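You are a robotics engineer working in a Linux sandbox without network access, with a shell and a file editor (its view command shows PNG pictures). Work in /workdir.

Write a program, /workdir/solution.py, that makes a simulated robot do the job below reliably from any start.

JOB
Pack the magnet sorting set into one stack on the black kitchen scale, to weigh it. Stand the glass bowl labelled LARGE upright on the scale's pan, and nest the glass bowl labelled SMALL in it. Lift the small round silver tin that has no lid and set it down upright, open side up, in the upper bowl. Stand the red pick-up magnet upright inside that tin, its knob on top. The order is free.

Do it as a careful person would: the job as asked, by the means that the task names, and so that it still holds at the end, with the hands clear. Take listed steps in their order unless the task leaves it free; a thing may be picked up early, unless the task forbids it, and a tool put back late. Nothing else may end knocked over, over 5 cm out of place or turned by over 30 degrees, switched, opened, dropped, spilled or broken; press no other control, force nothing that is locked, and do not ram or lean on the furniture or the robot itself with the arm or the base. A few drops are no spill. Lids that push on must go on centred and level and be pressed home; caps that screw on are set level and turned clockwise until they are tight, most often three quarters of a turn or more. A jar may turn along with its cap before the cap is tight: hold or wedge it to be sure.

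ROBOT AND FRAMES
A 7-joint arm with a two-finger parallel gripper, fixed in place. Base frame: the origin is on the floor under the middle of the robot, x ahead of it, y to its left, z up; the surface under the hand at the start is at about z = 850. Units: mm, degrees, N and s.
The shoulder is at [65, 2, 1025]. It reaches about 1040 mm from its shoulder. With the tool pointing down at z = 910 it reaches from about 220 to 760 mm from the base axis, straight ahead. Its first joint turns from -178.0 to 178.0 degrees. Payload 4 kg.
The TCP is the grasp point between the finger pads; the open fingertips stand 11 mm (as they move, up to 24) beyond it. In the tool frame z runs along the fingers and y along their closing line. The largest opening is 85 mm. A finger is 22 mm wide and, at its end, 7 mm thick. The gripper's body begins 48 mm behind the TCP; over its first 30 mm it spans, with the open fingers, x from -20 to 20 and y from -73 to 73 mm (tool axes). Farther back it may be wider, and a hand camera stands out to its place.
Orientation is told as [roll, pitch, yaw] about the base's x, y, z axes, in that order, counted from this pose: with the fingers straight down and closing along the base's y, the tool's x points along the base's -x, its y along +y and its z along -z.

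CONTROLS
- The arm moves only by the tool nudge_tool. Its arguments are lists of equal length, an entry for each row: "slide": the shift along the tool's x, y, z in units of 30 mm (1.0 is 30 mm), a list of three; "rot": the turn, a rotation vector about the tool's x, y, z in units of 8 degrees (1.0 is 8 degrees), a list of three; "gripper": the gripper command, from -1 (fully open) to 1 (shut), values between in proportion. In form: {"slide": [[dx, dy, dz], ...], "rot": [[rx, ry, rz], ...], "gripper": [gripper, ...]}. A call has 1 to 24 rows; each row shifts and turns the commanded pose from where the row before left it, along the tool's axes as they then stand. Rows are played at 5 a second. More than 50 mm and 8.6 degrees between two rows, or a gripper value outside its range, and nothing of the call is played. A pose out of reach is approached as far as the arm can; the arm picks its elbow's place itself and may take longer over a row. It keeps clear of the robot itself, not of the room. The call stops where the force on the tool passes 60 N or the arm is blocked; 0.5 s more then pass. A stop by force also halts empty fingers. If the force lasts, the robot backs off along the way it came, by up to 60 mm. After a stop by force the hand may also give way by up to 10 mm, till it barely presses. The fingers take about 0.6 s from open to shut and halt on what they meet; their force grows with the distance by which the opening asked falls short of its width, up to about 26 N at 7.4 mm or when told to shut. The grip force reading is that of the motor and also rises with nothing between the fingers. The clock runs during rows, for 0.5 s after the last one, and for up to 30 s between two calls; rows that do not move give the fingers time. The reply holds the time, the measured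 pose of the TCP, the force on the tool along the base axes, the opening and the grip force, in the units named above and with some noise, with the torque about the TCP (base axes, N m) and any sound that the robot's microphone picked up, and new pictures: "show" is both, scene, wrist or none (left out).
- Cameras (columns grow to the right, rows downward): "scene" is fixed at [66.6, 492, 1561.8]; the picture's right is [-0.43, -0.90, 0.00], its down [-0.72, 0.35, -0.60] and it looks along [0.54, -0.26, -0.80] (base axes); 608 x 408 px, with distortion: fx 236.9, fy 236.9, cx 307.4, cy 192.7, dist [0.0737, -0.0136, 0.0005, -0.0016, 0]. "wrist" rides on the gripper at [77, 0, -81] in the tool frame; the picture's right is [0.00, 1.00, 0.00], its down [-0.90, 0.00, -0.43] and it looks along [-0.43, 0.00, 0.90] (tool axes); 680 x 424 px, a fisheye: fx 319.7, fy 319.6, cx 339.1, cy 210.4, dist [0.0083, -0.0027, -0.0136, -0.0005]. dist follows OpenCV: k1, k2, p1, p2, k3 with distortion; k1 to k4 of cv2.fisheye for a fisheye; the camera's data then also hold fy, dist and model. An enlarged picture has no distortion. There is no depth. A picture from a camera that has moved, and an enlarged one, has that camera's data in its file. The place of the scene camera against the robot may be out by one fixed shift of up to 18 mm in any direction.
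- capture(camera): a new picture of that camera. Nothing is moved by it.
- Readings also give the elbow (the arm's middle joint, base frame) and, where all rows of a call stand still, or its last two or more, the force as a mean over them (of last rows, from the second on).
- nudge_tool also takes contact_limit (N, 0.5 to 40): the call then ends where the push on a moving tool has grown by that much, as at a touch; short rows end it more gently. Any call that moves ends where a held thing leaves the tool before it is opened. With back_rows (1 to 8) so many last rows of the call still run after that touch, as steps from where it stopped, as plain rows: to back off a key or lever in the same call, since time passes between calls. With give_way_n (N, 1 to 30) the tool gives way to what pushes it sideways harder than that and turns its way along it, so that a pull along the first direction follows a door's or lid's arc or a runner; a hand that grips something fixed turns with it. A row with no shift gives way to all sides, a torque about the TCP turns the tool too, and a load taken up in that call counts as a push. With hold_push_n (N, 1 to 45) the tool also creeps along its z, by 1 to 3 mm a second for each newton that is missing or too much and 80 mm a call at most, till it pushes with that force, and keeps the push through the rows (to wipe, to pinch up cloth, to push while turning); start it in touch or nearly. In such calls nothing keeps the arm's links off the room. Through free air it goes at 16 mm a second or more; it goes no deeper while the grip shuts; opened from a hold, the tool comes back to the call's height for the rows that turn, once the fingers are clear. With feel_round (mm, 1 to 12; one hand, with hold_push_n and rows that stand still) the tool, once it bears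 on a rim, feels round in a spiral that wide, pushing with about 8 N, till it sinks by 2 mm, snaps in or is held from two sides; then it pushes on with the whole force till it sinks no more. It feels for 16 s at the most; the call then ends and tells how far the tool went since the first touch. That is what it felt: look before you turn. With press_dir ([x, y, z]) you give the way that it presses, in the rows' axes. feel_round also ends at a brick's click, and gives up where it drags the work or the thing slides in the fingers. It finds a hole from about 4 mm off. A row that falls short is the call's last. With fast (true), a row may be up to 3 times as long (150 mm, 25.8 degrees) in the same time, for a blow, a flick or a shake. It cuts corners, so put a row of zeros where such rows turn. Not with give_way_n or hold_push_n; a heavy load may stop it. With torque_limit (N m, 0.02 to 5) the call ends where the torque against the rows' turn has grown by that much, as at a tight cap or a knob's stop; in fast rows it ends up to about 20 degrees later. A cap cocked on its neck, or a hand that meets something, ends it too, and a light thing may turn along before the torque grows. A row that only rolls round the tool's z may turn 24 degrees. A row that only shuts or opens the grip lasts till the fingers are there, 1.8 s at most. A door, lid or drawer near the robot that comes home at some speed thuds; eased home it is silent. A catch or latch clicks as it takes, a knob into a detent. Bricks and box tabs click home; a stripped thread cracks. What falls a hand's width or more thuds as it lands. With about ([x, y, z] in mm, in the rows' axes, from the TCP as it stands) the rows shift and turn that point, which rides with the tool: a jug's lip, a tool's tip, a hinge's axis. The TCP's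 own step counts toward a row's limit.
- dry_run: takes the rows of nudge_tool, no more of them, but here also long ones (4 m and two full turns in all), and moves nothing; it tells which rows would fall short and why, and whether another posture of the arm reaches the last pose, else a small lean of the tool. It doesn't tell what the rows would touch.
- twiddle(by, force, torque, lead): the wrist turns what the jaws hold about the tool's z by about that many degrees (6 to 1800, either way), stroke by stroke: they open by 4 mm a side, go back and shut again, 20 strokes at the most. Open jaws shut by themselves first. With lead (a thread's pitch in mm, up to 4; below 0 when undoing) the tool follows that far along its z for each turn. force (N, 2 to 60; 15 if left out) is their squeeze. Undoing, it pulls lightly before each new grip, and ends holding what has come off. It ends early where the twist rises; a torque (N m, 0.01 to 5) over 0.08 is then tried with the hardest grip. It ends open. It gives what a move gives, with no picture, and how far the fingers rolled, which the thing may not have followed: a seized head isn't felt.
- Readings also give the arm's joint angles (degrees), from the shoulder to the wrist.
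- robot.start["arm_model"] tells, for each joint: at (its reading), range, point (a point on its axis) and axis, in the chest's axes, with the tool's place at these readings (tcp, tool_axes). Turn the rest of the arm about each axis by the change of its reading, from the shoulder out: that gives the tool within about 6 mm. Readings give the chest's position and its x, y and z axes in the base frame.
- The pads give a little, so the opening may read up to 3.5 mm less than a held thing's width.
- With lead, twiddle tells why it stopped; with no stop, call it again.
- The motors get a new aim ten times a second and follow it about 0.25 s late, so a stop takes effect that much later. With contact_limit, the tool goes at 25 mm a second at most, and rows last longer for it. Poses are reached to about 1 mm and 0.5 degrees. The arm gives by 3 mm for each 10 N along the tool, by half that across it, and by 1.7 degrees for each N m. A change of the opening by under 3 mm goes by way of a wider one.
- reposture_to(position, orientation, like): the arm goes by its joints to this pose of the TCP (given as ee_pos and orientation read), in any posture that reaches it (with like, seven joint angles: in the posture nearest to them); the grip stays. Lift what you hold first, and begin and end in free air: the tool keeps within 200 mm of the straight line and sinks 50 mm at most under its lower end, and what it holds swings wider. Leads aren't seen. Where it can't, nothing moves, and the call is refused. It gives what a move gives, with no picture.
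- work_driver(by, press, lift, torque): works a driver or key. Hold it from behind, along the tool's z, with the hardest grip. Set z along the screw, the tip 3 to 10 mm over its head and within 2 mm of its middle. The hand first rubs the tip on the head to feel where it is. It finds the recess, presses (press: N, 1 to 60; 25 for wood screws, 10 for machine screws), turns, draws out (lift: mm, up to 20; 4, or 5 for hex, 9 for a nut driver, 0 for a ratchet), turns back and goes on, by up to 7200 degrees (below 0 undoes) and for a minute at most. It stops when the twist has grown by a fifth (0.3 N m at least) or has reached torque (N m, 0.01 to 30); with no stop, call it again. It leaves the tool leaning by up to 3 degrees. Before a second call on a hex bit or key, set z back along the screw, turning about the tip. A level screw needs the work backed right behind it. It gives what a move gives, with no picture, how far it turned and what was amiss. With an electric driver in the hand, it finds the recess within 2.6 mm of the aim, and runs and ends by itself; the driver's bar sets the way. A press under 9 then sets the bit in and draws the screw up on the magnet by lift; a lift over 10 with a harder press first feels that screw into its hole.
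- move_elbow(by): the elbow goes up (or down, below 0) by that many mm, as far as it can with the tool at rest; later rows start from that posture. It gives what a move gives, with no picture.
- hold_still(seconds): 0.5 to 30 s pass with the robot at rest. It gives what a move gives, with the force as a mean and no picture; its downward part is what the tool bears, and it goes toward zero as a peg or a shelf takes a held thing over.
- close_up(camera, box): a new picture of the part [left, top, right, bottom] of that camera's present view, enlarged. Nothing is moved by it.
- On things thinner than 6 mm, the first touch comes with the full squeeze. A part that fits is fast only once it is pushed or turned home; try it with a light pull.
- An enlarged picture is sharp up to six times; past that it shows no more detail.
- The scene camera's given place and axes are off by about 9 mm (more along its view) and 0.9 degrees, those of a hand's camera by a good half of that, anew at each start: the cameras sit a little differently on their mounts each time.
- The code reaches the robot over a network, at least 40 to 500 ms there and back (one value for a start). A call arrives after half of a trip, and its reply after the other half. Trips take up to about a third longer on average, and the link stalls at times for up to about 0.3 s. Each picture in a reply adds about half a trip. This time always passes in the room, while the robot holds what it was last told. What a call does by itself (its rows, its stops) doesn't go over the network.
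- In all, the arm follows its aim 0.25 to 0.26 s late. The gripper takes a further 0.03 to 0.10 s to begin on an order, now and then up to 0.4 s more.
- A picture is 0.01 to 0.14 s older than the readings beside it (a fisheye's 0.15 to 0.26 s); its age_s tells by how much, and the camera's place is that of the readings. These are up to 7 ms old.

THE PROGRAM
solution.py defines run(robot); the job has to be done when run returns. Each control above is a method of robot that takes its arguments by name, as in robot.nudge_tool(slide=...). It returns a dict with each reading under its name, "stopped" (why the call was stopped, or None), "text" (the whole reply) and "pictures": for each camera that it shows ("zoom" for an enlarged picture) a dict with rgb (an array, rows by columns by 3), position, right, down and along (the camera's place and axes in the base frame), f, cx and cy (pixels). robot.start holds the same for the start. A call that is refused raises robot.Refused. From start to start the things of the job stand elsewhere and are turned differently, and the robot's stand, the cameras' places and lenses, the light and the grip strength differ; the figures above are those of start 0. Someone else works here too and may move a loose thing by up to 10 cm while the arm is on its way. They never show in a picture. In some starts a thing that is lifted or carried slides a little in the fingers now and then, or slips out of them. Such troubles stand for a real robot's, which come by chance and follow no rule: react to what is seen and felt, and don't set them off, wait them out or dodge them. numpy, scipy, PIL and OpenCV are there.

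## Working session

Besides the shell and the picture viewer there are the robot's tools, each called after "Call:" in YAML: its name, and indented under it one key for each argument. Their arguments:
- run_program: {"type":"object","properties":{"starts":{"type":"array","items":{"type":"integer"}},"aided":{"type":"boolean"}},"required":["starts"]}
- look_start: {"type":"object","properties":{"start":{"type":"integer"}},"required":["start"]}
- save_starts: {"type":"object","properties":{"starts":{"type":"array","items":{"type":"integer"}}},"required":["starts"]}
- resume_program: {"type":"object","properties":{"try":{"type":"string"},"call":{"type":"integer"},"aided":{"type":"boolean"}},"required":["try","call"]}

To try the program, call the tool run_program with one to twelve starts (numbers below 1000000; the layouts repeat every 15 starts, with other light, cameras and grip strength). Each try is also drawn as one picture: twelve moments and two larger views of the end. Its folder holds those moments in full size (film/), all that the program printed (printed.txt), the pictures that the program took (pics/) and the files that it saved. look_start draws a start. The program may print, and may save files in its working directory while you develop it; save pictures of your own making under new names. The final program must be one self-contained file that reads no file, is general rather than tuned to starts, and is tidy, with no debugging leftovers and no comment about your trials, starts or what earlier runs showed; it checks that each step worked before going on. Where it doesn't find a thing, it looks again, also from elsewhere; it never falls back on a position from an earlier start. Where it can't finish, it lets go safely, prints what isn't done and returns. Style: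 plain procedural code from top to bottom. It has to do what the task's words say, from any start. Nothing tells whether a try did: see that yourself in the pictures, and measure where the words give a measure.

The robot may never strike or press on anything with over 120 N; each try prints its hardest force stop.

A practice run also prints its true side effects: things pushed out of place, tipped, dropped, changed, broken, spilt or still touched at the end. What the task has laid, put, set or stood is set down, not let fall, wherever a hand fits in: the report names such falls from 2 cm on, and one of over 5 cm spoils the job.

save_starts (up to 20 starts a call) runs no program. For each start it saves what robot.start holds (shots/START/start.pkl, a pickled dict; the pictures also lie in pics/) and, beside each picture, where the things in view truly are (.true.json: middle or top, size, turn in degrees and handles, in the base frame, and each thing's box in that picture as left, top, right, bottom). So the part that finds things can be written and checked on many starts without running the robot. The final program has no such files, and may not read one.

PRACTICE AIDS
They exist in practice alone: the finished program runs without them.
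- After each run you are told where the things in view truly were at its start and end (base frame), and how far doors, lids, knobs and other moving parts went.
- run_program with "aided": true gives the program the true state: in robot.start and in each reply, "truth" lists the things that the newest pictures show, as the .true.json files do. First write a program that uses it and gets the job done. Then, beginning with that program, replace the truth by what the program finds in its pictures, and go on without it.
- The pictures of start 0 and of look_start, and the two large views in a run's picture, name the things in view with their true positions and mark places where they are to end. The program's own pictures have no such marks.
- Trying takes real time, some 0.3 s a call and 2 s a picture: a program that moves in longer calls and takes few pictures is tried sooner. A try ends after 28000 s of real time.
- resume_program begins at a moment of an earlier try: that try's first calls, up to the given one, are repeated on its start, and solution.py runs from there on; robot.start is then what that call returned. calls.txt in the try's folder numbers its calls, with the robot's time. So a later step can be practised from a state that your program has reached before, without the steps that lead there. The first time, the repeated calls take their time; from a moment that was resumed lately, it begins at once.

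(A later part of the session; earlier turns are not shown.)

Call:
run_program:
  starts: [105,1006,2017,3003,4024,5015,6006,7012,8018,9009]

```text
start 105: the program ran to its end; ended at 389 s after 232 calls; force stops 0; side effects: none; picture: runs/024_start105/film.png
truly, at the start (base frame, mm): glass bowl middle [731.0, 290.0, 890.0], turned -90.0 degrees; kitchen scale pan top [368.0, 465.0, 868.0], turned -90.0 degrees; glass bowl middle [499.0, 16.0, 890.0], turned -90.0 degrees; silver disc tin middle [548.0, 254.0, 871.0], turned 61.0 degrees; pick-up magnet middle [325.0, 316.0, 872.0], turned -118.0 degrees; tied cable bundle middle [607.0, -82.0, 861.0], turned -90.0 degrees; plywood base board middle [619.0, 155.0, 856.0], turned -85.0 degrees; bend of the ribbon cable middle [723.0, 89.0, 870.0], turned to 0.0 degrees (shut -80.0, open 80.0)
truly, at the end (base frame, mm): glass bowl middle [365.0, 463.0, 896.0], turned -65.0 degrees; kitchen scale pan top [368.0, 465.0, 868.0], turned -90.0 degrees; glass bowl middle [365.0, 463.0, 910.0], turned -20.0 degrees; silver disc tin middle [365.0, 463.0, 896.0], turned 91.0 degrees; pick-up magnet middle [364.0, 463.0, 914.0], turned -111.0 degrees; plywood base board middle [619.0, 155.0, 856.0], turned -85.0 degrees; bend of the ribbon cable middle [723.0, 89.0, 870.0], turned to 0.0 degrees (shut -80.0, open 80.0); tied cable bundle middle [607.0, -82.0, 861.0], turned -90.0 degrees
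truly, parts that move: bend of the ribbon cable turns from -80 (shut) to 80 (open) degrees: 0 at the start, 0 to 0 on the way, 0 at the end; kitchen scale tare button slides from 0 (shut) to 2 (open) mm: -0 at the start, -0 to -0 on the way, -0 at the end; bend of the ribbon cable turns from -80 (shut) to 80 (open) degrees: -0 at the start, -0 to -0 on the way, -0 at the end; bend of the ribbon cable turns from -80 (shut) to 80 (open) degrees: 0 at the start, 0 to 0 on the way, 0 at the end; bend of the ribbon cable turns from -80 (shut) to 80 (open) degrees: 0.1 at the start, 0.1 to 0.1 on the way, 0.1 at the end; bend of the ribbon cable turns from -80 (shut) to 80 (open) degrees: 0.1 at the start, 0.1 to 0.1 on the way, 0.1 at the end; bend of the ribbon cable turns from -80 (shut) to 80 (open) degrees: 0 at the start, 0 to 0 on the way, 0 at the end; bend of the ribbon cable turns from -80 (shut) to 80 (open) degrees: 0 at the start, 0 to 0 on the way, 0 at the end
Slipped out of the fingers: SMALL
The set stands in one stack on the scale.

start 1006: the program ran to its end; ended at 247 s after 176 calls; force stops 0; side effects: none; picture: runs/024_start1006/film.png
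truly, at the start (base frame, mm): glass bowl middle [731.0, 240.0, 890.0], turned -90.0 degrees; kitchen scale pan top [368.0, 415.0, 868.0], turned -90.0 degrees; glass bowl middle [499.0, -34.0, 890.0], turned -90.0 degrees; silver disc tin middle [529.0, 171.0, 871.0], turned 138.0 degrees; pick-up magnet middle [255.0, 79.0, 872.0], turned 99.0 degrees; kitchen scale tare button middle [264.0, 360.0, 869.0], slid to -0.0 (shut 0.0, open 2.0); kitchen scale middle [350.0, 415.0, 859.0], turned -90.0 degrees; plywood base board middle [619.0, 105.0, 856.0], turned -85.0 degrees
truly, at the end (base frame, mm): glass bowl middle [369.0, 415.0, 896.0], turned -56.0 degrees; kitchen scale pan top [368.0, 415.0, 868.0], turned -90.0 degrees; glass bowl middle [369.0, 415.0, 910.0], turned -34.0 degrees; silver disc tin middle [370.0, 417.0, 896.0], turned 172.0 degrees; pick-up magnet middle [372.0, 419.0, 914.0], turned 130.0 degrees; plywood base board middle [619.0, 105.0, 856.0], turned -85.0 degrees; kitchen scale tare button middle [264.0, 360.0, 869.0], slid to -0.0 (shut 0.0, open 2.0); kitchen scale middle [350.0, 415.0, 859.0], turned -90.0 degrees
truly, parts that move: kitchen scale tare button slides from 0 (shut) to 2 (open) mm: -0 at the start, -0 to -0 on the way, -0 at the end; bend of the ribbon cable turns from -80 (shut) to 80 (open) degrees: 0 at the start, 0 to 0 on the way, 0 at the end; bend of the ribbon cable turns from -80 (shut) to 80 (open) degrees: 0 at the start, 0 to 0 on the way, 0 at the end; bend of the ribbon cable turns from -80 (shut) to 80 (open) degrees: 0 at the start, 0 to 0 on the way, 0 at the end; bend of the ribbon cable turns from -80 (shut) to 80 (open) degrees: 0.1 at the start, 0.1 to 0.1 on the way, 0.1 at the end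; bend of the ribbon cable turns from -80 (shut) to 80 (open) degrees: 0.1 at the start, 0.1 to 0.1 on the way, 0.1 at the end; bend of the ribbon cable turns from -80 (shut) to 80 (open) degrees: -0 at the start, -0 to -0 on the way, -0 at the end; blue binder clip jaw turns from 0 (shut) to 38 (open) degrees: -0 at the start, -0 to -0 on the way, -0 at the end
The set stands in one stack on the scale.

start 2017: the program ran to its end; ended at 221 s after 186 calls; force stops 0; side effects: none; picture: runs/024_start2017/film.png
truly, at the start (base frame, mm): glass bowl middle [731.0, 190.0, 890.0], turned -90.0 degrees; kitchen scale pan top [368.0, 365.0, 868.0], turned -90.0 degrees; glass bowl middle [499.0, -84.0, 890.0], turned -90.0 degrees; silver disc tin middle [517.0, 118.0, 871.0], turned -100.0 degrees; pick-up magnet middle [321.0, 179.0, 872.0], turned -177.0 degrees; plywood base board middle [619.0, 55.0, 856.0], turned -85.0 degrees; tied cable bundle middle [607.0, -182.0, 861.0], turned -90.0 degrees; kitchen scale tare button middle [264.0, 310.0, 869.0], slid to -0.0 (shut 0.0, open 2.0); bend of the ribbon cable middle [723.0, -11.0, 870.0], turned to 0.0 degrees (shut -80.0, open 80.0)
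truly, at the end (base frame, mm): glass bowl middle [370.0, 363.0, 896.0], turned -53.0 degrees; kitchen scale pan top [368.0, 365.0, 868.0], turned -90.0 degrees; glass bowl middle [370.0, 363.0, 910.0], turned -30.0 degrees; silver disc tin middle [371.0, 365.0, 896.0], turned -65.0 degrees; pick-up magnet middle [369.0, 366.0, 914.0], turned -162.0 degrees; plywood base board middle [619.0, 55.0, 856.0], turned -85.0 degrees; kitchen scale tare button middle [264.0, 310.0, 869.0], slid to -0.0 (shut 0.0, open 2.0); kitchen scale middle [350.0, 365.0, 859.0], turned -90.0 degrees
truly, parts that move: kitchen scale tare button slides from 0 (shut) to 2 (open) mm: -0 at the start, -0 to -0 on the way, -0 at the end; bend of the ribbon cable turns from -80 (shut) to 80 (open) degrees: 0 at the start, 0 to 0 on the way, 0 at the end; bend of the ribbon cable turns from -80 (shut) to 80 (open) degrees: 0 at the start, 0 to 0 on the way, 0 at the end; bend of the ribbon cable turns from -80 (shut) to 80 (open) degrees: 0 at the start, 0 to 0 on the way, 0 at the end; bend of the ribbon cable turns from -80 (shut) to 80 (open) degrees: 0.1 at the start, 0.1 to 0.1 on the way, 0.1 at the end; blue binder clip jaw turns from 0 (shut) to 38 (open) degrees: -0 at the start, -0 to -0 on the way, -0 at the end; cell tester test button slides from 0 (shut) to 5 (open) mm: -0 at the start, -0 to -0 on the way, -0 at the end; bend of the ribbon cable turns from -80 (shut) to 80 (open) degrees: 0.1 at the start, 0.1 to 0.1 on the way, 0.1 at the end
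The set stands in one stack on the scale.

start 3003: the program ran to its end; ended at 237 s after 172 calls; force stops 0; side effects: none; picture: runs/024_start3003/film.png
truly, at the start (base frame, mm): glass bowl middle [731.0, 240.0, 890.0], turned -90.0 degrees; kitchen scale pan top [368.0, 415.0, 868.0], turned -90.0 degrees; glass bowl middle [499.0, -34.0, 890.0], turned -90.0 degrees; silver disc tin middle [542.0, 142.0, 871.0], turned 85.0 degrees; pick-up magnet middle [341.0, 86.0, 872.0], turned 72.0 degrees; kitchen scale tare button middle [264.0, 360.0, 869.0], slid to -0.0 (shut 0.0, open 2.0); kitchen scale middle [350.0, 415.0, 859.0], turned -90.0 degrees; plywood base board middle [619.0, 105.0, 856.0], turned -85.0 degrees
truly, at the end (base frame, mm): glass bowl middle [370.0, 414.0, 896.0], turned -58.0 degrees; kitchen scale pan top [368.0, 415.0, 868.0], turned -90.0 degrees; glass bowl middle [370.0, 414.0, 910.0], turned -35.0 degrees; silver disc tin middle [369.0, 416.0, 896.0], turned 122.0 degrees; pick-up magnet middle [367.0, 417.0, 914.0], turned 109.0 degrees; plywood base board middle [619.0, 105.0, 856.0], turned -85.0 degrees; kitchen scale tare button middle [264.0, 360.0, 869.0], slid to -0.0 (shut 0.0, open 2.0); kitchen scale middle [350.0, 415.0, 859.0], turned -90.0 degrees
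truly, parts that move: kitchen scale tare button slides from 0 (shut) to 2 (open) mm: -0 at the start, -0 to -0 on the way, -0 at the end; bend of the ribbon cable turns from -80 (shut) to 80 (open) degrees: 0 at the start, 0 to 0 on the way, 0 at the end; bend of the ribbon cable turns from -80 (shut) to 80 (open) degrees: 0 at the start, 0 to 0 on the way, 0 at the end; bend of the ribbon cable turns from -80 (shut) to 80 (open) degrees: 0 at the start, 0 to 0 on the way, 0 at the end; bend of the ribbon cable turns from -80 (shut) to 80 (open) degrees: 0.1 at the start, 0.1 to 0.1 on the way, 0.1 at the end; bend of the ribbon cable turns from -80 (shut) to 80 (open) degrees: 0.1 at the start, 0.1 to 0.1 on the way, 0.1 at the end; bend of the ribbon cable turns from -80 (shut) to 80 (open) degrees: -0 at the start, -0 to -0 on the way, -0 at the end; blue binder clip jaw turns from 0 (shut) to 38 (open) degrees: -0 at the start, -0 to -0 on the way, -0 at the end
The set stands in one stack on the scale.

start 4024: the program ran to its end; ended at 278 s after 205 calls; force stops 0; side effects: none; picture: runs/024_start4024/film.png
truly, at the start (base frame, mm): glass bowl middle [731.0, 190.0, 890.0], turned -90.0 degrees; kitchen scale pan top [368.0, 365.0, 868.0], turned -90.0 degrees; glass bowl middle [499.0, -84.0, 890.0], turned -90.0 degrees; silver disc tin middle [562.0, 134.0, 871.0], turned -8.0 degrees; pick-up magnet middle [266.0, 227.0, 872.0], turned -154.0 degrees; plywood base board middle [619.0, 55.0, 856.0], turned -85.0 degrees; tied cable bundle middle [607.0, -182.0, 861.0], turned -90.0 degrees; bend of the ribbon cable middle [723.0, -11.0, 870.0], turned to 0.0 degrees (shut -80.0, open 80.0); bend of the ribbon cable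 middle [746.0, -70.0, 884.0], turned to 0.0 degrees (shut -80.0, open 80.0); bend of the ribbon cable middle [741.0, -125.0, 879.0], turned to 0.1 degrees (shut -80.0, open 80.0); bend of the ribbon cable middle [721.0, -173.0, 869.0], turned to 0.1 degrees (shut -80.0, open 80.0); kitchen scale tare button middle [264.0, 310.0, 869.0], slid to -0.0 (shut 0.0, open 2.0); bend of the ribbon cable middle [728.0, -212.0, 889.0], turned to -0.0 degrees (shut -80.0, open 80.0); red magnet lead middle [714.0, -205.0, 859.0]; kitchen scale middle [350.0, 365.0, 859.0], turned -90.0 degrees; video cable middle [663.0, -268.0, 862.0]
truly, at the end (base frame, mm): glass bowl middle [368.0, 362.0, 896.0], turned -58.0 degrees; kitchen scale pan top [368.0, 365.0, 868.0], turned -90.0 degrees; glass bowl middle [368.0, 362.0, 910.0], turned -35.0 degrees; silver disc tin middle [365.0, 363.0, 896.0], turned 27.0 degrees; pick-up magnet middle [365.0, 362.0, 914.0], turned -152.0 degrees; plywood base board middle [619.0, 55.0, 856.0], turned -85.0 degrees; kitchen scale tare button middle [264.0, 310.0, 869.0], slid to -0.0 (shut 0.0, open 2.0); kitchen scale middle [350.0, 365.0, 859.0], turned -90.0 degrees
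truly, parts that move: bend of the ribbon cable turns from -80 (shut) to 80 (open) degrees: 0 at the start, 0 to 0 on the way, 0 at the end; bend of the ribbon cable turns from -80 (shut) to 80 (open) degrees: 0 at the start, 0 to 0 on the way, 0 at the end; bend of the ribbon cable turns from -80 (shut) to 80 (open) degrees: 0.1 at the start, 0.1 to 0.1 on the way, 0.1 at the end; bend of the ribbon cable turns from -80 (shut) to 80 (open) degrees: 0.1 at the start, 0.1 to 0.1 on the way, 0.1 at the end; kitchen scale tare button slides from 0 (shut) to 2 (open) mm: -0 at the start, -0 to -0 on the way, -0 at the end; bend of the ribbon cable turns from -80 (shut) to 80 (open) degrees: -0 at the start, -0 to -0 on the way, -0 at the end; bend of the ribbon cable turns from -80 (shut) to 80 (open) degrees: -0 at the start, -0 to -0 on the way, 0 at the end; blue binder clip jaw turns from 0 (shut) to 38 (open) degrees: -0 at the start, -0 to -0 on the way, -0 at the end
The set stands in one stack on the scale.

start 5015: the program ran to its end; ended at 292 s after 182 calls; force stops 0; side effects: none; picture: runs/024_start5015/film.png
truly, at the start (base frame, mm): glass bowl middle [731.0, 290.0, 890.0], turned -90.0 degrees; kitchen scale pan top [368.0, 465.0, 868.0], turned -90.0 degrees; glass bowl middle [499.0, 16.0, 890.0], turned -90.0 degrees; silver disc tin middle [516.0, 232.0, 871.0], turned -60.0 degrees; pick-up magnet middle [363.0, 170.0, 872.0], turned -95.0 degrees; kitchen scale tare button middle [264.0, 410.0, 869.0], slid to -0.0 (shut 0.0, open 2.0); kitchen scale middle [350.0, 465.0, 859.0], turned -90.0 degrees
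truly, at the end (base frame, mm): glass bowl middle [369.0, 462.0, 896.0], turned -57.0 degrees; kitchen scale pan top [368.0, 465.0, 868.0], turned -90.0 degrees; glass bowl middle [369.0, 462.0, 910.0], turned -34.0 degrees; silver disc tin middle [369.0, 463.0, 896.0], turned -31.0 degrees; pick-up magnet middle [368.0, 464.0, 914.0], turned -68.0 degrees; plywood base board middle [619.0, 155.0, 856.0], turned -85.0 degrees; bend of the ribbon cable middle [723.0, 89.0, 870.0], turned to 0.0 degrees (shut -80.0, open 80.0)
truly, parts that move: kitchen scale tare button slides from 0 (shut) to 2 (open) mm: -0 at the start, -0 to -0 on the way, -0 at the end; bend of the ribbon cable turns from -80 (shut) to 80 (open) degrees: 0 at the start, 0 to 0 on the way, 0 at the end; bend of the ribbon cable turns from -80 (shut) to 80 (open) degrees: -0 at the start, -0 to -0 on the way, -0 at the end; bend of the ribbon cable turns from -80 (shut) to 80 (open) degrees: 0 at the start, 0 to 0 on the way, 0 at the end; bend of the ribbon cable turns from -80 (shut) to 80 (open) degrees: 0.1 at the start, 0.1 to 0.1 on the way, 0.1 at the end; bend of the ribbon cable turns from -80 (shut) to 80 (open) degrees: 0.1 at the start, 0.1 to 0.1 on the way, 0.1 at the end; bend of the ribbon cable turns from -80 (shut) to 80 (open) degrees: 0 at the start, 0 to 0 on the way, 0 at the end; bend of the ribbon cable turns from -80 (shut) to 80 (open) degrees: 0 at the start, 0 to 0 on the way, 0 at the end
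The set stands in one stack on the scale.

start 6006: the program ran to its end; ended at 286 s after 184 calls; force stops 0; side effects: none; picture: runs/024_start6006/film.png
truly, at the start (base frame, mm): glass bowl middle [781.0, 290.0, 890.0], turned -90.0 degrees; kitchen scale pan top [418.0, 465.0, 868.0], turned -90.0 degrees; glass bowl middle [549.0, 16.0, 890.0], turned -90.0 degrees; silver disc tin middle [601.0, 205.0, 871.0], turned -110.0 degrees; pick-up magnet middle [292.0, 142.0, 872.0], turned 23.0 degrees; foam screen wiper middle [530.0, -320.0, 865.0]; tied cable bundle middle [657.0, -82.0, 861.0], turned -90.0 degrees
truly, at the end (base frame, mm): glass bowl middle [418.0, 463.0, 896.0], turned -60.0 degrees; kitchen scale pan top [418.0, 465.0, 868.0], turned -90.0 degrees; glass bowl middle [418.0, 462.0, 913.0], turned -45.0 degrees; silver disc tin middle [419.0, 463.0, 900.0], turned -78.0 degrees; pick-up magnet middle [419.0, 464.0, 918.0], turned 44.0 degrees; plywood base board middle [669.0, 155.0, 856.0], turned -85.0 degrees; kitchen scale tare button middle [314.0, 410.0, 869.0], slid to -0.0 (shut 0.0, open 2.0)
truly, parts that move: kitchen scale tare button slides from 0 (shut) to 2 (open) mm: -0 at the start, -0 to -0 on the way, -0 at the end; blue binder clip jaw turns from 0 (shut) to 38 (open) degrees: -0 at the start, -0 to -0 on the way, -0 at the end; blue binder clip lever turns from 0 (shut) to 160 (open) degrees: -0 at the start, -0 to -0 on the way, -0 at the end; blue binder clip lever turns from 0 (shut) to 160 (open) degrees: -0 at the start, -0 to -0 on the way, -0 at the end; cell tester test button slides from 0 (shut) to 5 (open) mm: -0 at the start, -0 to -0 on the way, -0 at the end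; bend of the ribbon cable turns from -80 (shut) to 80 (open) degrees: 0 at the start, 0 to 0 on the way, 0 at the end; bend of the ribbon cable turns from -80 (shut) to 80 (open) degrees: 0 at the start, 0 to 0 on the way, 0 at the end; bend of the ribbon cable turns from -80 (shut) to 80 (open) degrees: 0.1 at the start, 0.1 to 0.1 on the way, 0.1 at the end
The set stands in one stack on the scale.

start 7012: the program ran to its end; ended at 236 s after 172 calls; force stops 0; side effects: none; picture: runs/024_start7012/film.png
truly, at the start (base frame, mm): glass bowl middle [731.0, 190.0, 890.0], turned -90.0 degrees; kitchen scale pan top [368.0, 365.0, 868.0], turned -90.0 degrees; glass bowl middle [499.0, -84.0, 890.0], turned -90.0 degrees; silver disc tin middle [517.0, 118.0, 871.0], turned -100.0 degrees; pick-up magnet middle [321.0, 179.0, 872.0], turned -177.0 degrees; kitchen scale middle [350.0, 365.0, 859.0], turned -90.0 degrees; kitchen scale tare button middle [264.0, 310.0, 869.0], slid to -0.0 (shut 0.0, open 2.0); plywood base board middle [619.0, 55.0, 856.0], turned -85.0 degrees; blue binder clip jaw middle [683.0, 440.0, 856.0], turned to -0.0 degrees (shut 0.0, open 38.0)
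truly, at the end (base frame, mm): glass bowl middle [370.0, 364.0, 896.0], turned -54.0 degrees; kitchen scale pan top [368.0, 365.0, 868.0], turned -90.0 degrees; glass bowl middle [370.0, 364.0, 910.0], turned -31.0 degrees; silver disc tin middle [371.0, 366.0, 896.0], turned -78.0 degrees; pick-up magnet middle [370.0, 365.0, 914.0], turned -161.0 degrees; plywood base board middle [619.0, 55.0, 856.0], turned -85.0 degrees; kitchen scale tare button middle [264.0, 310.0, 869.0], slid to -0.0 (shut 0.0, open 2.0); kitchen scale middle [350.0, 365.0, 859.0], turned -90.0 degrees
truly, parts that move: kitchen scale tare button slides from 0 (shut) to 2 (open) mm: -0 at the start, -0 to -0 on the way, -0 at the end; blue binder clip jaw turns from 0 (shut) to 38 (open) degrees: -0 at the start, -0 to -0 on the way, -0 at the end; bend of the ribbon cable turns from -80 (shut) to 80 (open) degrees: 0 at the start, 0 to 0 on the way, 0 at the end; bend of the ribbon cable turns from -80 (shut) to 80 (open) degrees: 0 at the start, 0 to 0 on the way, 0 at the end; bend of the ribbon cable turns from -80 (shut) to 80 (open) degrees: 0.1 at the start, 0.1 to 0.1 on the way, 0.1 at the end; bend of the ribbon cable turns from -80 (shut) to 80 (open) degrees: -0 at the start, -0 to -0 on the way, 0 at the end; blue binder clip lever turns from 0 (shut) to 160 (open) degrees: -0 at the start, -0 to -0 on the way, -0 at the end; cell tester test button slides from 0 (shut) to 5 (open) mm: -0 at the start, -0 to -0 on the way, -0 at the end
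The set stands in one stack on the scale.

start 8018: the program ran to its end; ended at 343 s after 256 calls; force stops 0; side effects: none; picture: runs/024_start8018/film.png
truly, at the start (base frame, mm): glass bowl middle [731.0, -360.0, 890.0], turned -90.0 degrees; kitchen scale pan top [368.0, -185.0, 868.0], turned -90.0 degrees; glass bowl middle [499.0, -634.0, 890.0], turned -90.0 degrees; silver disc tin middle [541.0, -435.0, 871.0], turned 120.0 degrees; pick-up magnet middle [253.0, -404.0, 872.0], turned -137.0 degrees; kitchen scale middle [350.0, -185.0, 859.0], turned -90.0 degrees; kitchen scale tare button middle [264.0, -240.0, 869.0], slid to -0.0 (shut 0.0, open 2.0); blue binder clip jaw middle [683.0, -110.0, 856.0], turned to -0.0 degrees (shut 0.0, open 38.0); eraser middle [685.0, -5.0, 856.0], turned -82.0 degrees
truly, at the end (base frame, mm): glass bowl middle [366.0, -183.0, 896.0], turned -94.0 degrees; kitchen scale pan top [368.0, -185.0, 868.0], turned -90.0 degrees; glass bowl middle [366.0, -183.0, 913.0], turned -65.0 degrees; silver disc tin middle [368.0, -184.0, 900.0], turned 131.0 degrees; pick-up magnet middle [368.0, -184.0, 917.0], turned -100.0 degrees; cell tester test button middle [490.0, 194.0, 876.0], slid to -0.0 (shut 0.0, open 5.0); cell tester middle [469.0, 225.0, 862.0], turned -90.0 degrees; small binder clip jaw middle [626.0, 240.0, 870.0], turned to -0.0 degrees (shut 0.0, open 38.0); small binder clip middle [626.0, 240.0, 868.0], turned -90.0 degrees; aa battery middle [437.0, 350.0, 857.0], turned -82.0 degrees; steel parts dish middle [625.0, 235.0, 871.0], turned -90.0 degrees; aa battery middle [472.0, 355.0, 857.0], turned -95.0 degrees; aa battery middle [507.0, 345.0, 857.0], turned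 -78.0 degrees; small binder clip jaw middle [660.0, 231.0, 870.0], turned to -0.0 degrees (shut 0.0, open 38.0); small binder clip middle [659.0, 231.0, 868.0], turned -90.0 degrees; screw tin lid middle [580.0, 375.0, 867.0], turned -90.0 degrees
truly, parts that move: kitchen scale tare button slides from 0 (shut) to 2 (open) mm: -0 at the start, -0 to -0 on the way, -0 at the end; blue binder clip jaw turns from 0 (shut) to 38 (open) degrees: -0 at the start, -0 to -0 on the way, -0 at the end; cell tester test button slides from 0 (shut) to 5 (open) mm: -0 at the start, -0 to -0 on the way, -0 at the end; cell tester spring contact slides from 0 (shut) to 1 (open) mm: -0 at the start, -0 to -0 on the way, -0 at the end; small binder clip jaw turns from 0 (shut) to 38 (open) degrees: -0 at the start, -0 to -0 on the way, -0 at the end; small binder clip jaw turns from 0 (shut) to 38 (open) degrees: -0 at the start, -0 to -0 on the way, -0 at the end; small binder clip jaw turns from 0 (shut) to 38 (open) degrees: -0 at the start, -0 to -0 on the way, -0 at the end; blue binder clip lever turns from 0 (shut) to 160 (open) degrees: -0 at the start, -0 to -0 on the way, -0 at the end
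The set stands in one stack on the scale.

start 9009: the program ran to its end; ended at 243 s after 171 calls; force stops 0; side effects: none; picture: runs/024_start9009/film.png
truly, at the start (base frame, mm): glass bowl middle [731.0, 240.0, 890.0], turned -90.0 degrees; kitchen scale pan top [368.0, 415.0, 868.0], turned -90.0 degrees; glass bowl middle [499.0, -34.0, 890.0], turned -90.0 degrees; silver disc tin middle [552.0, 140.0, 871.0], turned 37.0 degrees; pick-up magnet middle [252.0, 142.0, 872.0], turned 121.0 degrees; kitchen scale tare button middle [264.0, 360.0, 869.0], slid to -0.0 (shut 0.0, open 2.0); kitchen scale middle [350.0, 415.0, 859.0], turned -90.0 degrees
truly, at the end (base frame, mm): glass bowl middle [371.0, 414.0, 896.0], turned -53.0 degrees; kitchen scale pan top [368.0, 415.0, 868.0], turned -90.0 degrees; glass bowl middle [371.0, 414.0, 910.0], turned -30.0 degrees; silver disc tin middle [372.0, 416.0, 896.0], turned 66.0 degrees; pick-up magnet middle [373.0, 417.0, 914.0], turned 137.0 degrees; plywood base board middle [619.0, 105.0, 856.0], turned -85.0 degrees; kitchen scale tare button middle [264.0, 360.0, 869.0], slid to -0.0 (shut 0.0, open 2.0); kitchen scale middle [350.0, 415.0, 859.0], turned -90.0 degrees
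truly, parts that move: kitchen scale tare button slides from 0 (shut) to 2 (open) mm: -0 at the start, -0 to -0 on the way, -0 at the end; bend of the ribbon cable turns from -80 (shut) to 80 (open) degrees: 0 at the start, 0 to 0 on the way, 0 at the end; bend of the ribbon cable turns from -80 (shut) to 80 (open) degrees: 0 at the start, 0 to 0 on the way, 0 at the end; bend of the ribbon cable turns from -80 (shut) to 80 (open) degrees: 0 at the start, 0 to 0 on the way, 0 at the end; bend of the ribbon cable turns from -80 (shut) to 80 (open) degrees: 0.1 at the start, 0.1 to 0.1 on the way, 0.1 at the end; bend of the ribbon cable turns from -80 (shut) to 80 (open) degrees: 0.1 at the start, 0.1 to 0.1 on the way, 0.1 at the end; bend of the ribbon cable turns from -80 (shut) to 80 (open) degrees: -0 at the start, -0 to -0 on the way, -0 at the end; blue binder clip jaw turns from 0 (shut) to 38 (open) degrees: -0 at the start, -0 to -0 on the way, -0 at the end
The set stands in one stack on the scale.
```

```bash
cd /workdir; cmp solution.py dev/final_v1.py && echo same; wc -l solution.py; ls runs | tail -15
```

```text
same
1311 solution.py
021_start38
021_start42
021_start44
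022_start30
023_start32
024_start1006
024_start105
024_start2017
024_start3003
024_start4024
024_start5015
024_start6006
024_start7012
024_start8018
024_start9009
```

View /workdir/runs/024_start105/film.png

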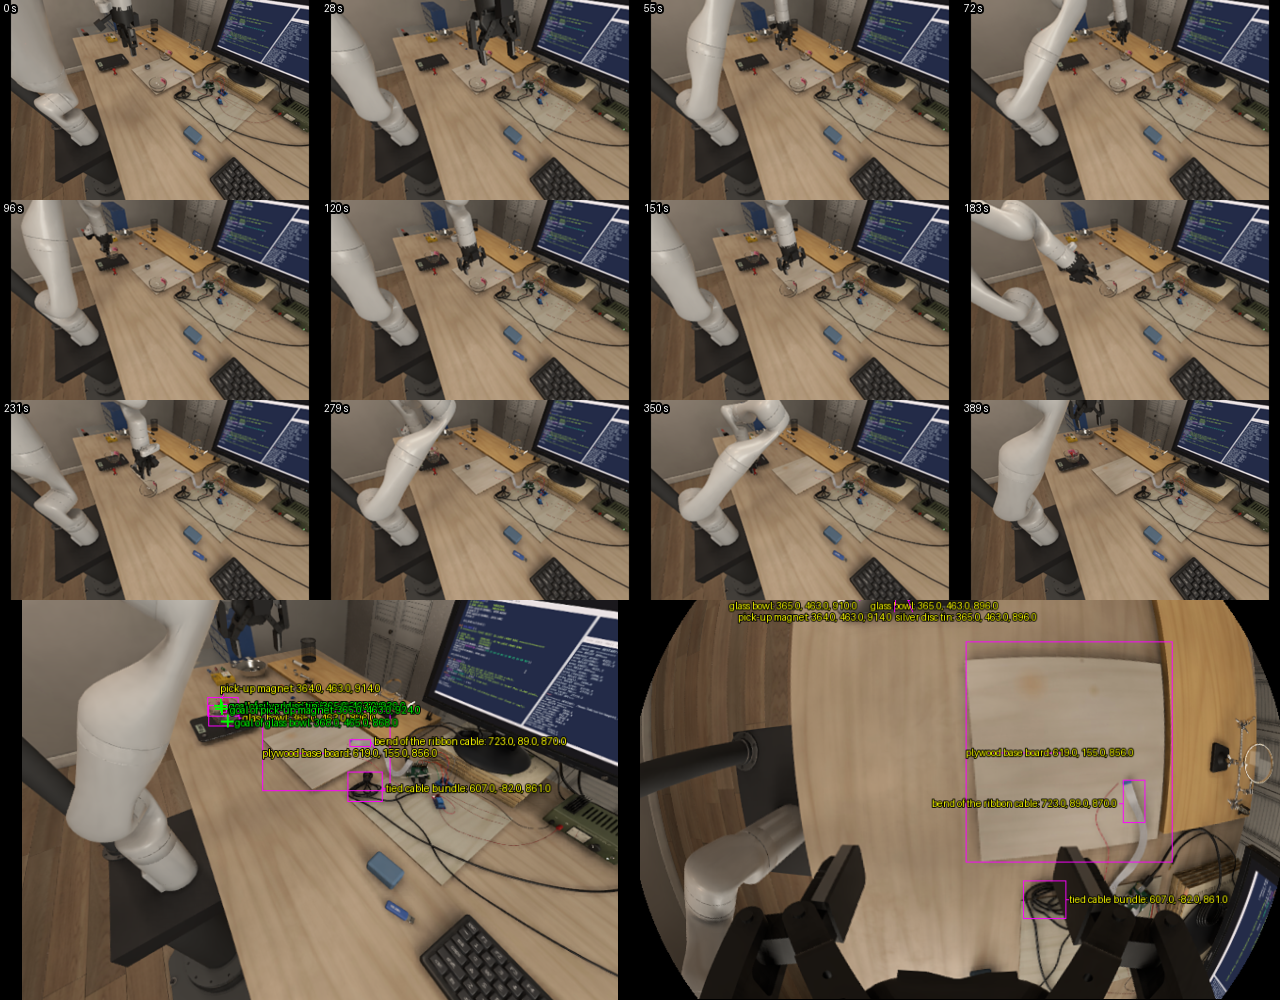

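```bash
cd /workdir; for s in 105 8018 4024 1006; do echo "== $s"; cat runs/024_start$s/printed.txt; ls runs/024_start$s; tail -2 runs/024_start$s/calls.txt | cut -c1-200; done
```

```text
== 105
Slipped out of the fingers: SMALL
The set stands in one stack on the scale.
calls.txt
film
film.png
pics
printed.txt
solution.py
231 385.9 s close_up
232 388.9 s nudge_tool
== 8018
The set stands in one stack on the scale.
calls.txt
film
film.png
pics
printed.txt
solution.py
255 341.8 s nudge_tool
256 342.6 s nudge_tool
== 4024
The set stands in one stack on the scale.
calls.txt
film
film.png
pics
printed.txt
solution.py
204 275.1 s close_up
205 277.6 s nudge_tool
== 1006
The set stands in one stack on the scale.
calls.txt
film
film.png
pics
printed.txt
solution.py
175 244.0 s close_up
176 246.7 s nudge_tool
```

Call:
run_program:
  starts: [15002,30010,45011,60012,75013,90014]
  aided: false

```text
start 15002: the program ran to its end; ended at 250 s after 182 calls; force stops 0; side effects: none; picture: runs/025_start15002/film.png
truly, at the start (base frame, mm): glass bowl middle [781.0, 190.0, 890.0], turned -90.0 degrees; kitchen scale pan top [418.0, 365.0, 868.0], turned -90.0 degrees; glass bowl middle [549.0, -84.0, 890.0], turned -90.0 degrees; silver disc tin middle [606.0, 103.0, 871.0], turned 46.0 degrees; pick-up magnet middle [359.0, 12.0, 872.0], turned -162.0 degrees; kitchen scale tare button middle [314.0, 310.0, 869.0], slid to -0.0 (shut 0.0, open 2.0); kitchen scale middle [400.0, 365.0, 859.0], turned -90.0 degrees; plywood base board middle [669.0, 55.0, 856.0], turned -85.0 degrees
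truly, at the end (base frame, mm): glass bowl middle [418.0, 367.0, 896.0], turned -55.0 degrees; kitchen scale pan top [418.0, 365.0, 868.0], turned -90.0 degrees; glass bowl middle [418.0, 367.0, 910.0], turned -33.0 degrees; silver disc tin middle [419.0, 369.0, 896.0], turned 80.0 degrees; pick-up magnet middle [419.0, 369.0, 914.0], turned -122.0 degrees; kitchen scale tare button middle [314.0, 310.0, 869.0], slid to -0.0 (shut 0.0, open 2.0); kitchen scale middle [400.0, 365.0, 859.0], turned -90.0 degrees; plywood base board middle [669.0, 55.0, 856.0], turned -85.0 degrees
truly, parts that move: kitchen scale tare button slides from 0 (shut) to 2 (open) mm: -0 at the start, -0 to -0 on the way, -0 at the end; blue binder clip jaw turns from 0 (shut) to 38 (open) degrees: -0 at the start, -0 to -0 on the way, -0 at the end; blue binder clip lever turns from 0 (shut) to 160 (open) degrees: -0 at the start, -0 to -0 on the way, -0 at the end; blue binder clip lever turns from 0 (shut) to 160 (open) degrees: -0 at the start, -0 to -0 on the way, -0 at the end; cell tester test button slides from 0 (shut) to 5 (open) mm: -0 at the start, -0 to -0 on the way, -0 at the end; bend of the ribbon cable turns from -80 (shut) to 80 (open) degrees: 0 at the start, 0 to 0 on the way, 0 at the end; bend of the ribbon cable turns from -80 (shut) to 80 (open) degrees: 0 at the start, 0 to 0 on the way, 0 at the end; bend of the ribbon cable turns from -80 (shut) to 80 (open) degrees: 0 at the start, 0 to 0 on the way, 0 at the end
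The set stands in one stack on the scale.

start 30010: the program ran to its end; ended at 275 s after 177 calls; force stops 0; side effects: none; picture: runs/025_start30010/film.png
truly, at the start (base frame, mm): glass bowl middle [781.0, 240.0, 890.0], turned -90.0 degrees; kitchen scale pan top [418.0, 415.0, 868.0], turned -90.0 degrees; glass bowl middle [549.0, -34.0, 890.0], turned -90.0 degrees; silver disc tin middle [619.0, 190.0, 871.0], turned -89.0 degrees; pick-up magnet middle [427.0, 300.0, 872.0], turned -113.0 degrees; kitchen scale tare button middle [314.0, 360.0, 869.0], slid to -0.0 (shut 0.0, open 2.0); kitchen scale middle [400.0, 415.0, 859.0], turned -90.0 degrees
truly, at the end (base frame, mm): glass bowl middle [419.0, 414.0, 896.0], turned -62.0 degrees; kitchen scale pan top [418.0, 415.0, 868.0], turned -90.0 degrees; glass bowl middle [419.0, 414.0, 914.0], turned -47.0 degrees; silver disc tin middle [421.0, 415.0, 900.0], turned -58.0 degrees; pick-up magnet middle [420.0, 415.0, 918.0], turned -103.0 degrees; kitchen scale tare button middle [314.0, 360.0, 869.0], slid to -0.0 (shut 0.0, open 2.0); plywood base board middle [669.0, 105.0, 856.0], turned -85.0 degrees; kitchen scale middle [400.0, 415.0, 859.0], turned -90.0 degrees
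truly, parts that move: kitchen scale tare button slides from 0 (shut) to 2 (open) mm: -0 at the start, -0 to -0 on the way, -0 at the end; blue binder clip jaw turns from 0 (shut) to 38 (open) degrees: -0 at the start, -0 to -0 on the way, -0 at the end; blue binder clip lever turns from 0 (shut) to 160 (open) degrees: -0 at the start, -0 to -0 on the way, -0 at the end; blue binder clip lever turns from 0 (shut) to 160 (open) degrees: -0 at the start, -0 to -0 on the way, -0 at the end; cell tester test button slides from 0 (shut) to 5 (open) mm: -0 at the start, -0 to -0 on the way, -0 at the end; bend of the ribbon cable turns from -80 (shut) to 80 (open) degrees: 0 at the start, 0 to 0 on the way, 0 at the end; bend of the ribbon cable turns from -80 (shut) to 80 (open) degrees: 0 at the start, 0 to 0 on the way, 0 at the end; bend of the ribbon cable turns from -80 (shut) to 80 (open) degrees: 0.1 at the start, 0.1 to 0.1 on the way, 0.1 at the end
The set stands in one stack on the scale.

start 45011: the program ran to its end; ended at 246 s after 173 calls; force stops 0; side effects: none; picture: runs/025_start45011/film.png
truly, at the start (base frame, mm): glass bowl middle [731.0, 190.0, 890.0], turned -90.0 degrees; kitchen scale pan top [368.0, 365.0, 868.0], turned -90.0 degrees; glass bowl middle [499.0, -84.0, 890.0], turned -90.0 degrees; silver disc tin middle [569.0, 152.0, 871.0], turned 133.0 degrees; pick-up magnet middle [229.0, 158.0, 872.0], turned -166.0 degrees; kitchen scale tare button middle [264.0, 310.0, 869.0], slid to -0.0 (shut 0.0, open 2.0); kitchen scale middle [350.0, 365.0, 859.0], turned -90.0 degrees
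truly, at the end (base frame, mm): glass bowl middle [370.0, 367.0, 896.0], turned -55.0 degrees; kitchen scale pan top [368.0, 365.0, 868.0], turned -90.0 degrees; glass bowl middle [370.0, 367.0, 910.0], turned -32.0 degrees; silver disc tin middle [370.0, 370.0, 896.0], turned 167.0 degrees; pick-up magnet middle [370.0, 370.0, 914.0], turned -158.0 degrees; kitchen scale tare button middle [264.0, 310.0, 869.0], slid to -0.0 (shut 0.0, open 2.0); plywood base board middle [619.0, 55.0, 856.0], turned -85.0 degrees; kitchen scale middle [350.0, 365.0, 859.0], turned -90.0 degrees
truly, parts that move: kitchen scale tare button slides from 0 (shut) to 2 (open) mm: -0 at the start, -0 to -0 on the way, -0 at the end; bend of the ribbon cable turns from -80 (shut) to 80 (open) degrees: 0 at the start, 0 to 0 on the way, 0 at the end; bend of the ribbon cable turns from -80 (shut) to 80 (open) degrees: 0 at the start, 0 to 0 on the way, 0 at the end; bend of the ribbon cable turns from -80 (shut) to 80 (open) degrees: 0.1 at the start, 0.1 to 0.1 on the way, 0.1 at the end; bend of the ribbon cable turns from -80 (shut) to 80 (open) degrees: -0 at the start, -0 to -0 on the way, 0 at the end; blue binder clip jaw turns from 0 (shut) to 38 (open) degrees: -0 at the start, -0 to -0 on the way, -0 at the end; cell tester test button slides from 0 (shut) to 5 (open) mm: -0 at the start, -0 to -0 on the way, -0 at the end; blue binder clip lever turns from 0 (shut) to 160 (open) degrees: -0 at the start, -0 to -0 on the way, -0 at the end
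The set stands in one stack on the scale.

start 60012: the program ran to its end; ended at 255 s after 190 calls; force stops 0; side effects: none; picture: runs/025_start60012/film.png
truly, at the start (base frame, mm): glass bowl middle [781.0, 240.0, 890.0], turned -90.0 degrees; kitchen scale pan top [418.0, 415.0, 868.0], turned -90.0 degrees; glass bowl middle [549.0, -34.0, 890.0], turned -90.0 degrees; silver disc tin middle [595.0, 194.0, 871.0], turned 126.0 degrees; pick-up magnet middle [456.0, -6.0, 872.0], turned -54.0 degrees; kitchen scale tare button middle [314.0, 360.0, 869.0], slid to -0.0 (shut 0.0, open 2.0); plywood base board middle [669.0, 105.0, 856.0], turned -85.0 degrees; kitchen scale middle [400.0, 415.0, 859.0], turned -90.0 degrees
truly, at the end (base frame, mm): glass bowl middle [420.0, 414.0, 896.0], turned -61.0 degrees; kitchen scale pan top [418.0, 415.0, 868.0], turned -90.0 degrees; glass bowl middle [420.0, 414.0, 910.0], turned -39.0 degrees; silver disc tin middle [418.0, 415.0, 896.0], turned 156.0 degrees; pick-up magnet middle [418.0, 414.0, 914.0], turned -7.0 degrees; kitchen scale tare button middle [314.0, 360.0, 869.0], slid to -0.0 (shut 0.0, open 2.0); plywood base board middle [669.0, 105.0, 856.0], turned -85.0 degrees; kitchen scale middle [400.0, 415.0, 859.0], turned -90.0 degrees
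truly, parts that move: kitchen scale tare button slides from 0 (shut) to 2 (open) mm: -0 at the start, -0 to -0 on the way, -0 at the end; blue binder clip jaw turns from 0 (shut) to 38 (open) degrees: -0 at the start, -0 to -0 on the way, -0 at the end; blue binder clip lever turns from 0 (shut) to 160 (open) degrees: -0 at the start, -0 to -0 on the way, -0 at the end; blue binder clip lever turns from 0 (shut) to 160 (open) degrees: -0 at the start, -0 to -0 on the way, -0 at the end; cell tester test button slides from 0 (shut) to 5 (open) mm: -0 at the start, -0 to -0 on the way, -0 at the end; bend of the ribbon cable turns from -80 (shut) to 80 (open) degrees: 0 at the start, 0 to 0 on the way, 0 at the end; bend of the ribbon cable turns from -80 (shut) to 80 (open) degrees: 0 at the start, 0 to 0 on the way, 0 at the end; bend of the ribbon cable turns from -80 (shut) to 80 (open) degrees: 0.1 at the start, 0.1 to 0.1 on the way, 0.1 at the end
The set stands in one stack on the scale.

start 75013: the program ran to its end; ended at 231 s after 169 calls; force stops 0; side effects: none; picture: runs/025_start75013/film.png
truly, at the start (base frame, mm): glass bowl middle [731.0, 290.0, 890.0], turned -90.0 degrees; kitchen scale pan top [368.0, 465.0, 868.0], turned -90.0 degrees; glass bowl middle [499.0, 16.0, 890.0], turned -90.0 degrees; silver disc tin middle [541.0, 249.0, 871.0], turned 101.0 degrees; pick-up magnet middle [285.0, 264.0, 872.0], turned -139.0 degrees; tied cable bundle middle [607.0, -82.0, 861.0], turned -90.0 degrees; foam screen wiper middle [480.0, -320.0, 865.0]
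truly, at the end (base frame, mm): glass bowl middle [367.0, 467.0, 896.0], turned -57.0 degrees; kitchen scale pan top [368.0, 465.0, 868.0], turned -90.0 degrees; glass bowl middle [367.0, 467.0, 910.0], turned -34.0 degrees; silver disc tin middle [368.0, 469.0, 897.0], turned 133.0 degrees; pick-up magnet middle [370.0, 469.0, 914.0], turned -131.0 degrees; plywood base board middle [619.0, 155.0, 856.0], turned -85.0 degrees; bend of the ribbon cable middle [723.0, 89.0, 870.0], turned to 0.0 degrees (shut -80.0, open 80.0)
truly, parts that move: bend of the ribbon cable turns from -80 (shut) to 80 (open) degrees: 0 at the start, 0 to 0 on the way, 0 at the end; kitchen scale tare button slides from 0 (shut) to 2 (open) mm: -0 at the start, -0 to -0 on the way, -0 at the end; bend of the ribbon cable turns from -80 (shut) to 80 (open) degrees: -0 at the start, -0 to -0 on the way, -0 at the end; bend of the ribbon cable turns from -80 (shut) to 80 (open) degrees: 0 at the start, 0 to 0 on the way, 0 at the end; bend of the ribbon cable turns from -80 (shut) to 80 (open) degrees: 0.1 at the start, 0.1 to 0.1 on the way, 0.1 at the end; bend of the ribbon cable turns from -80 (shut) to 80 (open) degrees: 0.1 at the start, 0.1 to 0.1 on the way, 0.1 at the end; bend of the ribbon cable turns from -80 (shut) to 80 (open) degrees: 0 at the start, 0 to 0 on the way, 0 at the end; bend of the ribbon cable turns from -80 (shut) to 80 (open) degrees: 0 at the start, 0 to 0 on the way, 0 at the end
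The set stands in one stack on the scale.

start 90014: the program ran to its end; ended at 250 s after 179 calls; force stops 0; side effects: none; picture: runs/025_start90014/film.png
truly, at the start (base frame, mm): glass bowl middle [731.0, 190.0, 890.0], turned -90.0 degrees; kitchen scale pan top [368.0, 365.0, 868.0], turned -90.0 degrees; glass bowl middle [499.0, -84.0, 890.0], turned -90.0 degrees; silver disc tin middle [561.0, 121.0, 871.0], turned -80.0 degrees; pick-up magnet middle [181.0, 206.0, 872.0], turned 31.0 degrees; kitchen scale tare button middle [264.0, 310.0, 869.0], slid to -0.0 (shut 0.0, open 2.0); kitchen scale middle [350.0, 365.0, 859.0], turned -90.0 degrees
truly, at the end (base frame, mm): glass bowl middle [370.0, 362.0, 896.0], turned -56.0 degrees; kitchen scale pan top [368.0, 365.0, 868.0], turned -90.0 degrees; glass bowl middle [370.0, 362.0, 910.0], turned -33.0 degrees; silver disc tin middle [369.0, 365.0, 896.0], turned -44.0 degrees; pick-up magnet middle [368.0, 364.0, 914.0], turned 22.0 degrees; plywood base board middle [619.0, 55.0, 856.0], turned -85.0 degrees; kitchen scale tare button middle [264.0, 310.0, 869.0], slid to -0.0 (shut 0.0, open 2.0); kitchen scale middle [350.0, 365.0, 859.0], turned -90.0 degrees
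truly, parts that move: kitchen scale tare button slides from 0 (shut) to 2 (open) mm: -0 at the start, -0 to -0 on the way, -0 at the end; bend of the ribbon cable turns from -80 (shut) to 80 (open) degrees: 0 at the start, 0 to 0 on the way, 0 at the end; bend of the ribbon cable turns from -80 (shut) to 80 (open) degrees: 0 at the start, 0 to 0 on the way, 0 at the end; bend of the ribbon cable turns from -80 (shut) to 80 (open) degrees: 0.1 at the start, 0.1 to 0.1 on the way, 0.1 at the end; bend of the ribbon cable turns from -80 (shut) to 80 (open) degrees: -0 at the start, -0 to -0 on the way, 0 at the end; blue binder clip jaw turns from 0 (shut) to 38 (open) degrees: -0 at the start, -0 to -0 on the way, -0 at the end; cell tester test button slides from 0 (shut) to 5 (open) mm: -0 at the start, -0 to -0 on the way, -0 at the end; bend of the ribbon cable turns from -80 (shut) to 80 (open) degrees: 0.1 at the start, 0.1 to 0.1 on the way, 0.1 at the end
The set stands in one stack on the scale.
```

```bash
cd /workdir; ls runs/025_start30010/pics | tail -12; ls runs/025_start30010/film; cat > /tmp/mont.py <<'E'
import glob,os
from PIL import Image, ImageDraw
ds=sorted(glob.glob('runs/024_start*'))+sorted(glob.glob('runs/025_start*'))
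W,H=400,300
M=Image.new('RGB',(4*W,4*H))
for i,d in enumerate(ds):
    z=sorted(glob.glob(d+'/pics/*zoom*.png'))
    im=Image.open(z[-1]).convert('RGB'); im.thumbnail((W,H))
    ImageDraw.Draw(im).text((4,4),os.path.basename(d)+' '+os.path.basename(z[-1]),fill=(255,255,0))
    M.paste(im,((i%4)*W,(i//4)*H))
M.save('/workdir/dev/ends16.png')
E
python3 /tmp/mont.py
```

```text
193_wrist.json
193_wrist.png
194_zoom.json
194_zoom.png
197_wrist.json
197_wrist.png
198_zoom.json
198_zoom.png
207_wrist.json
207_wrist.png
208_zoom.json
208_zoom.png
00_0s.png
01_29s.png
02_48s.png
03_66s.png
04_85s.png
05_103s.png
06_123s.png
07_144s.png
08_170s.png
09_199s.png
10_235s.png
11_275s.png
```

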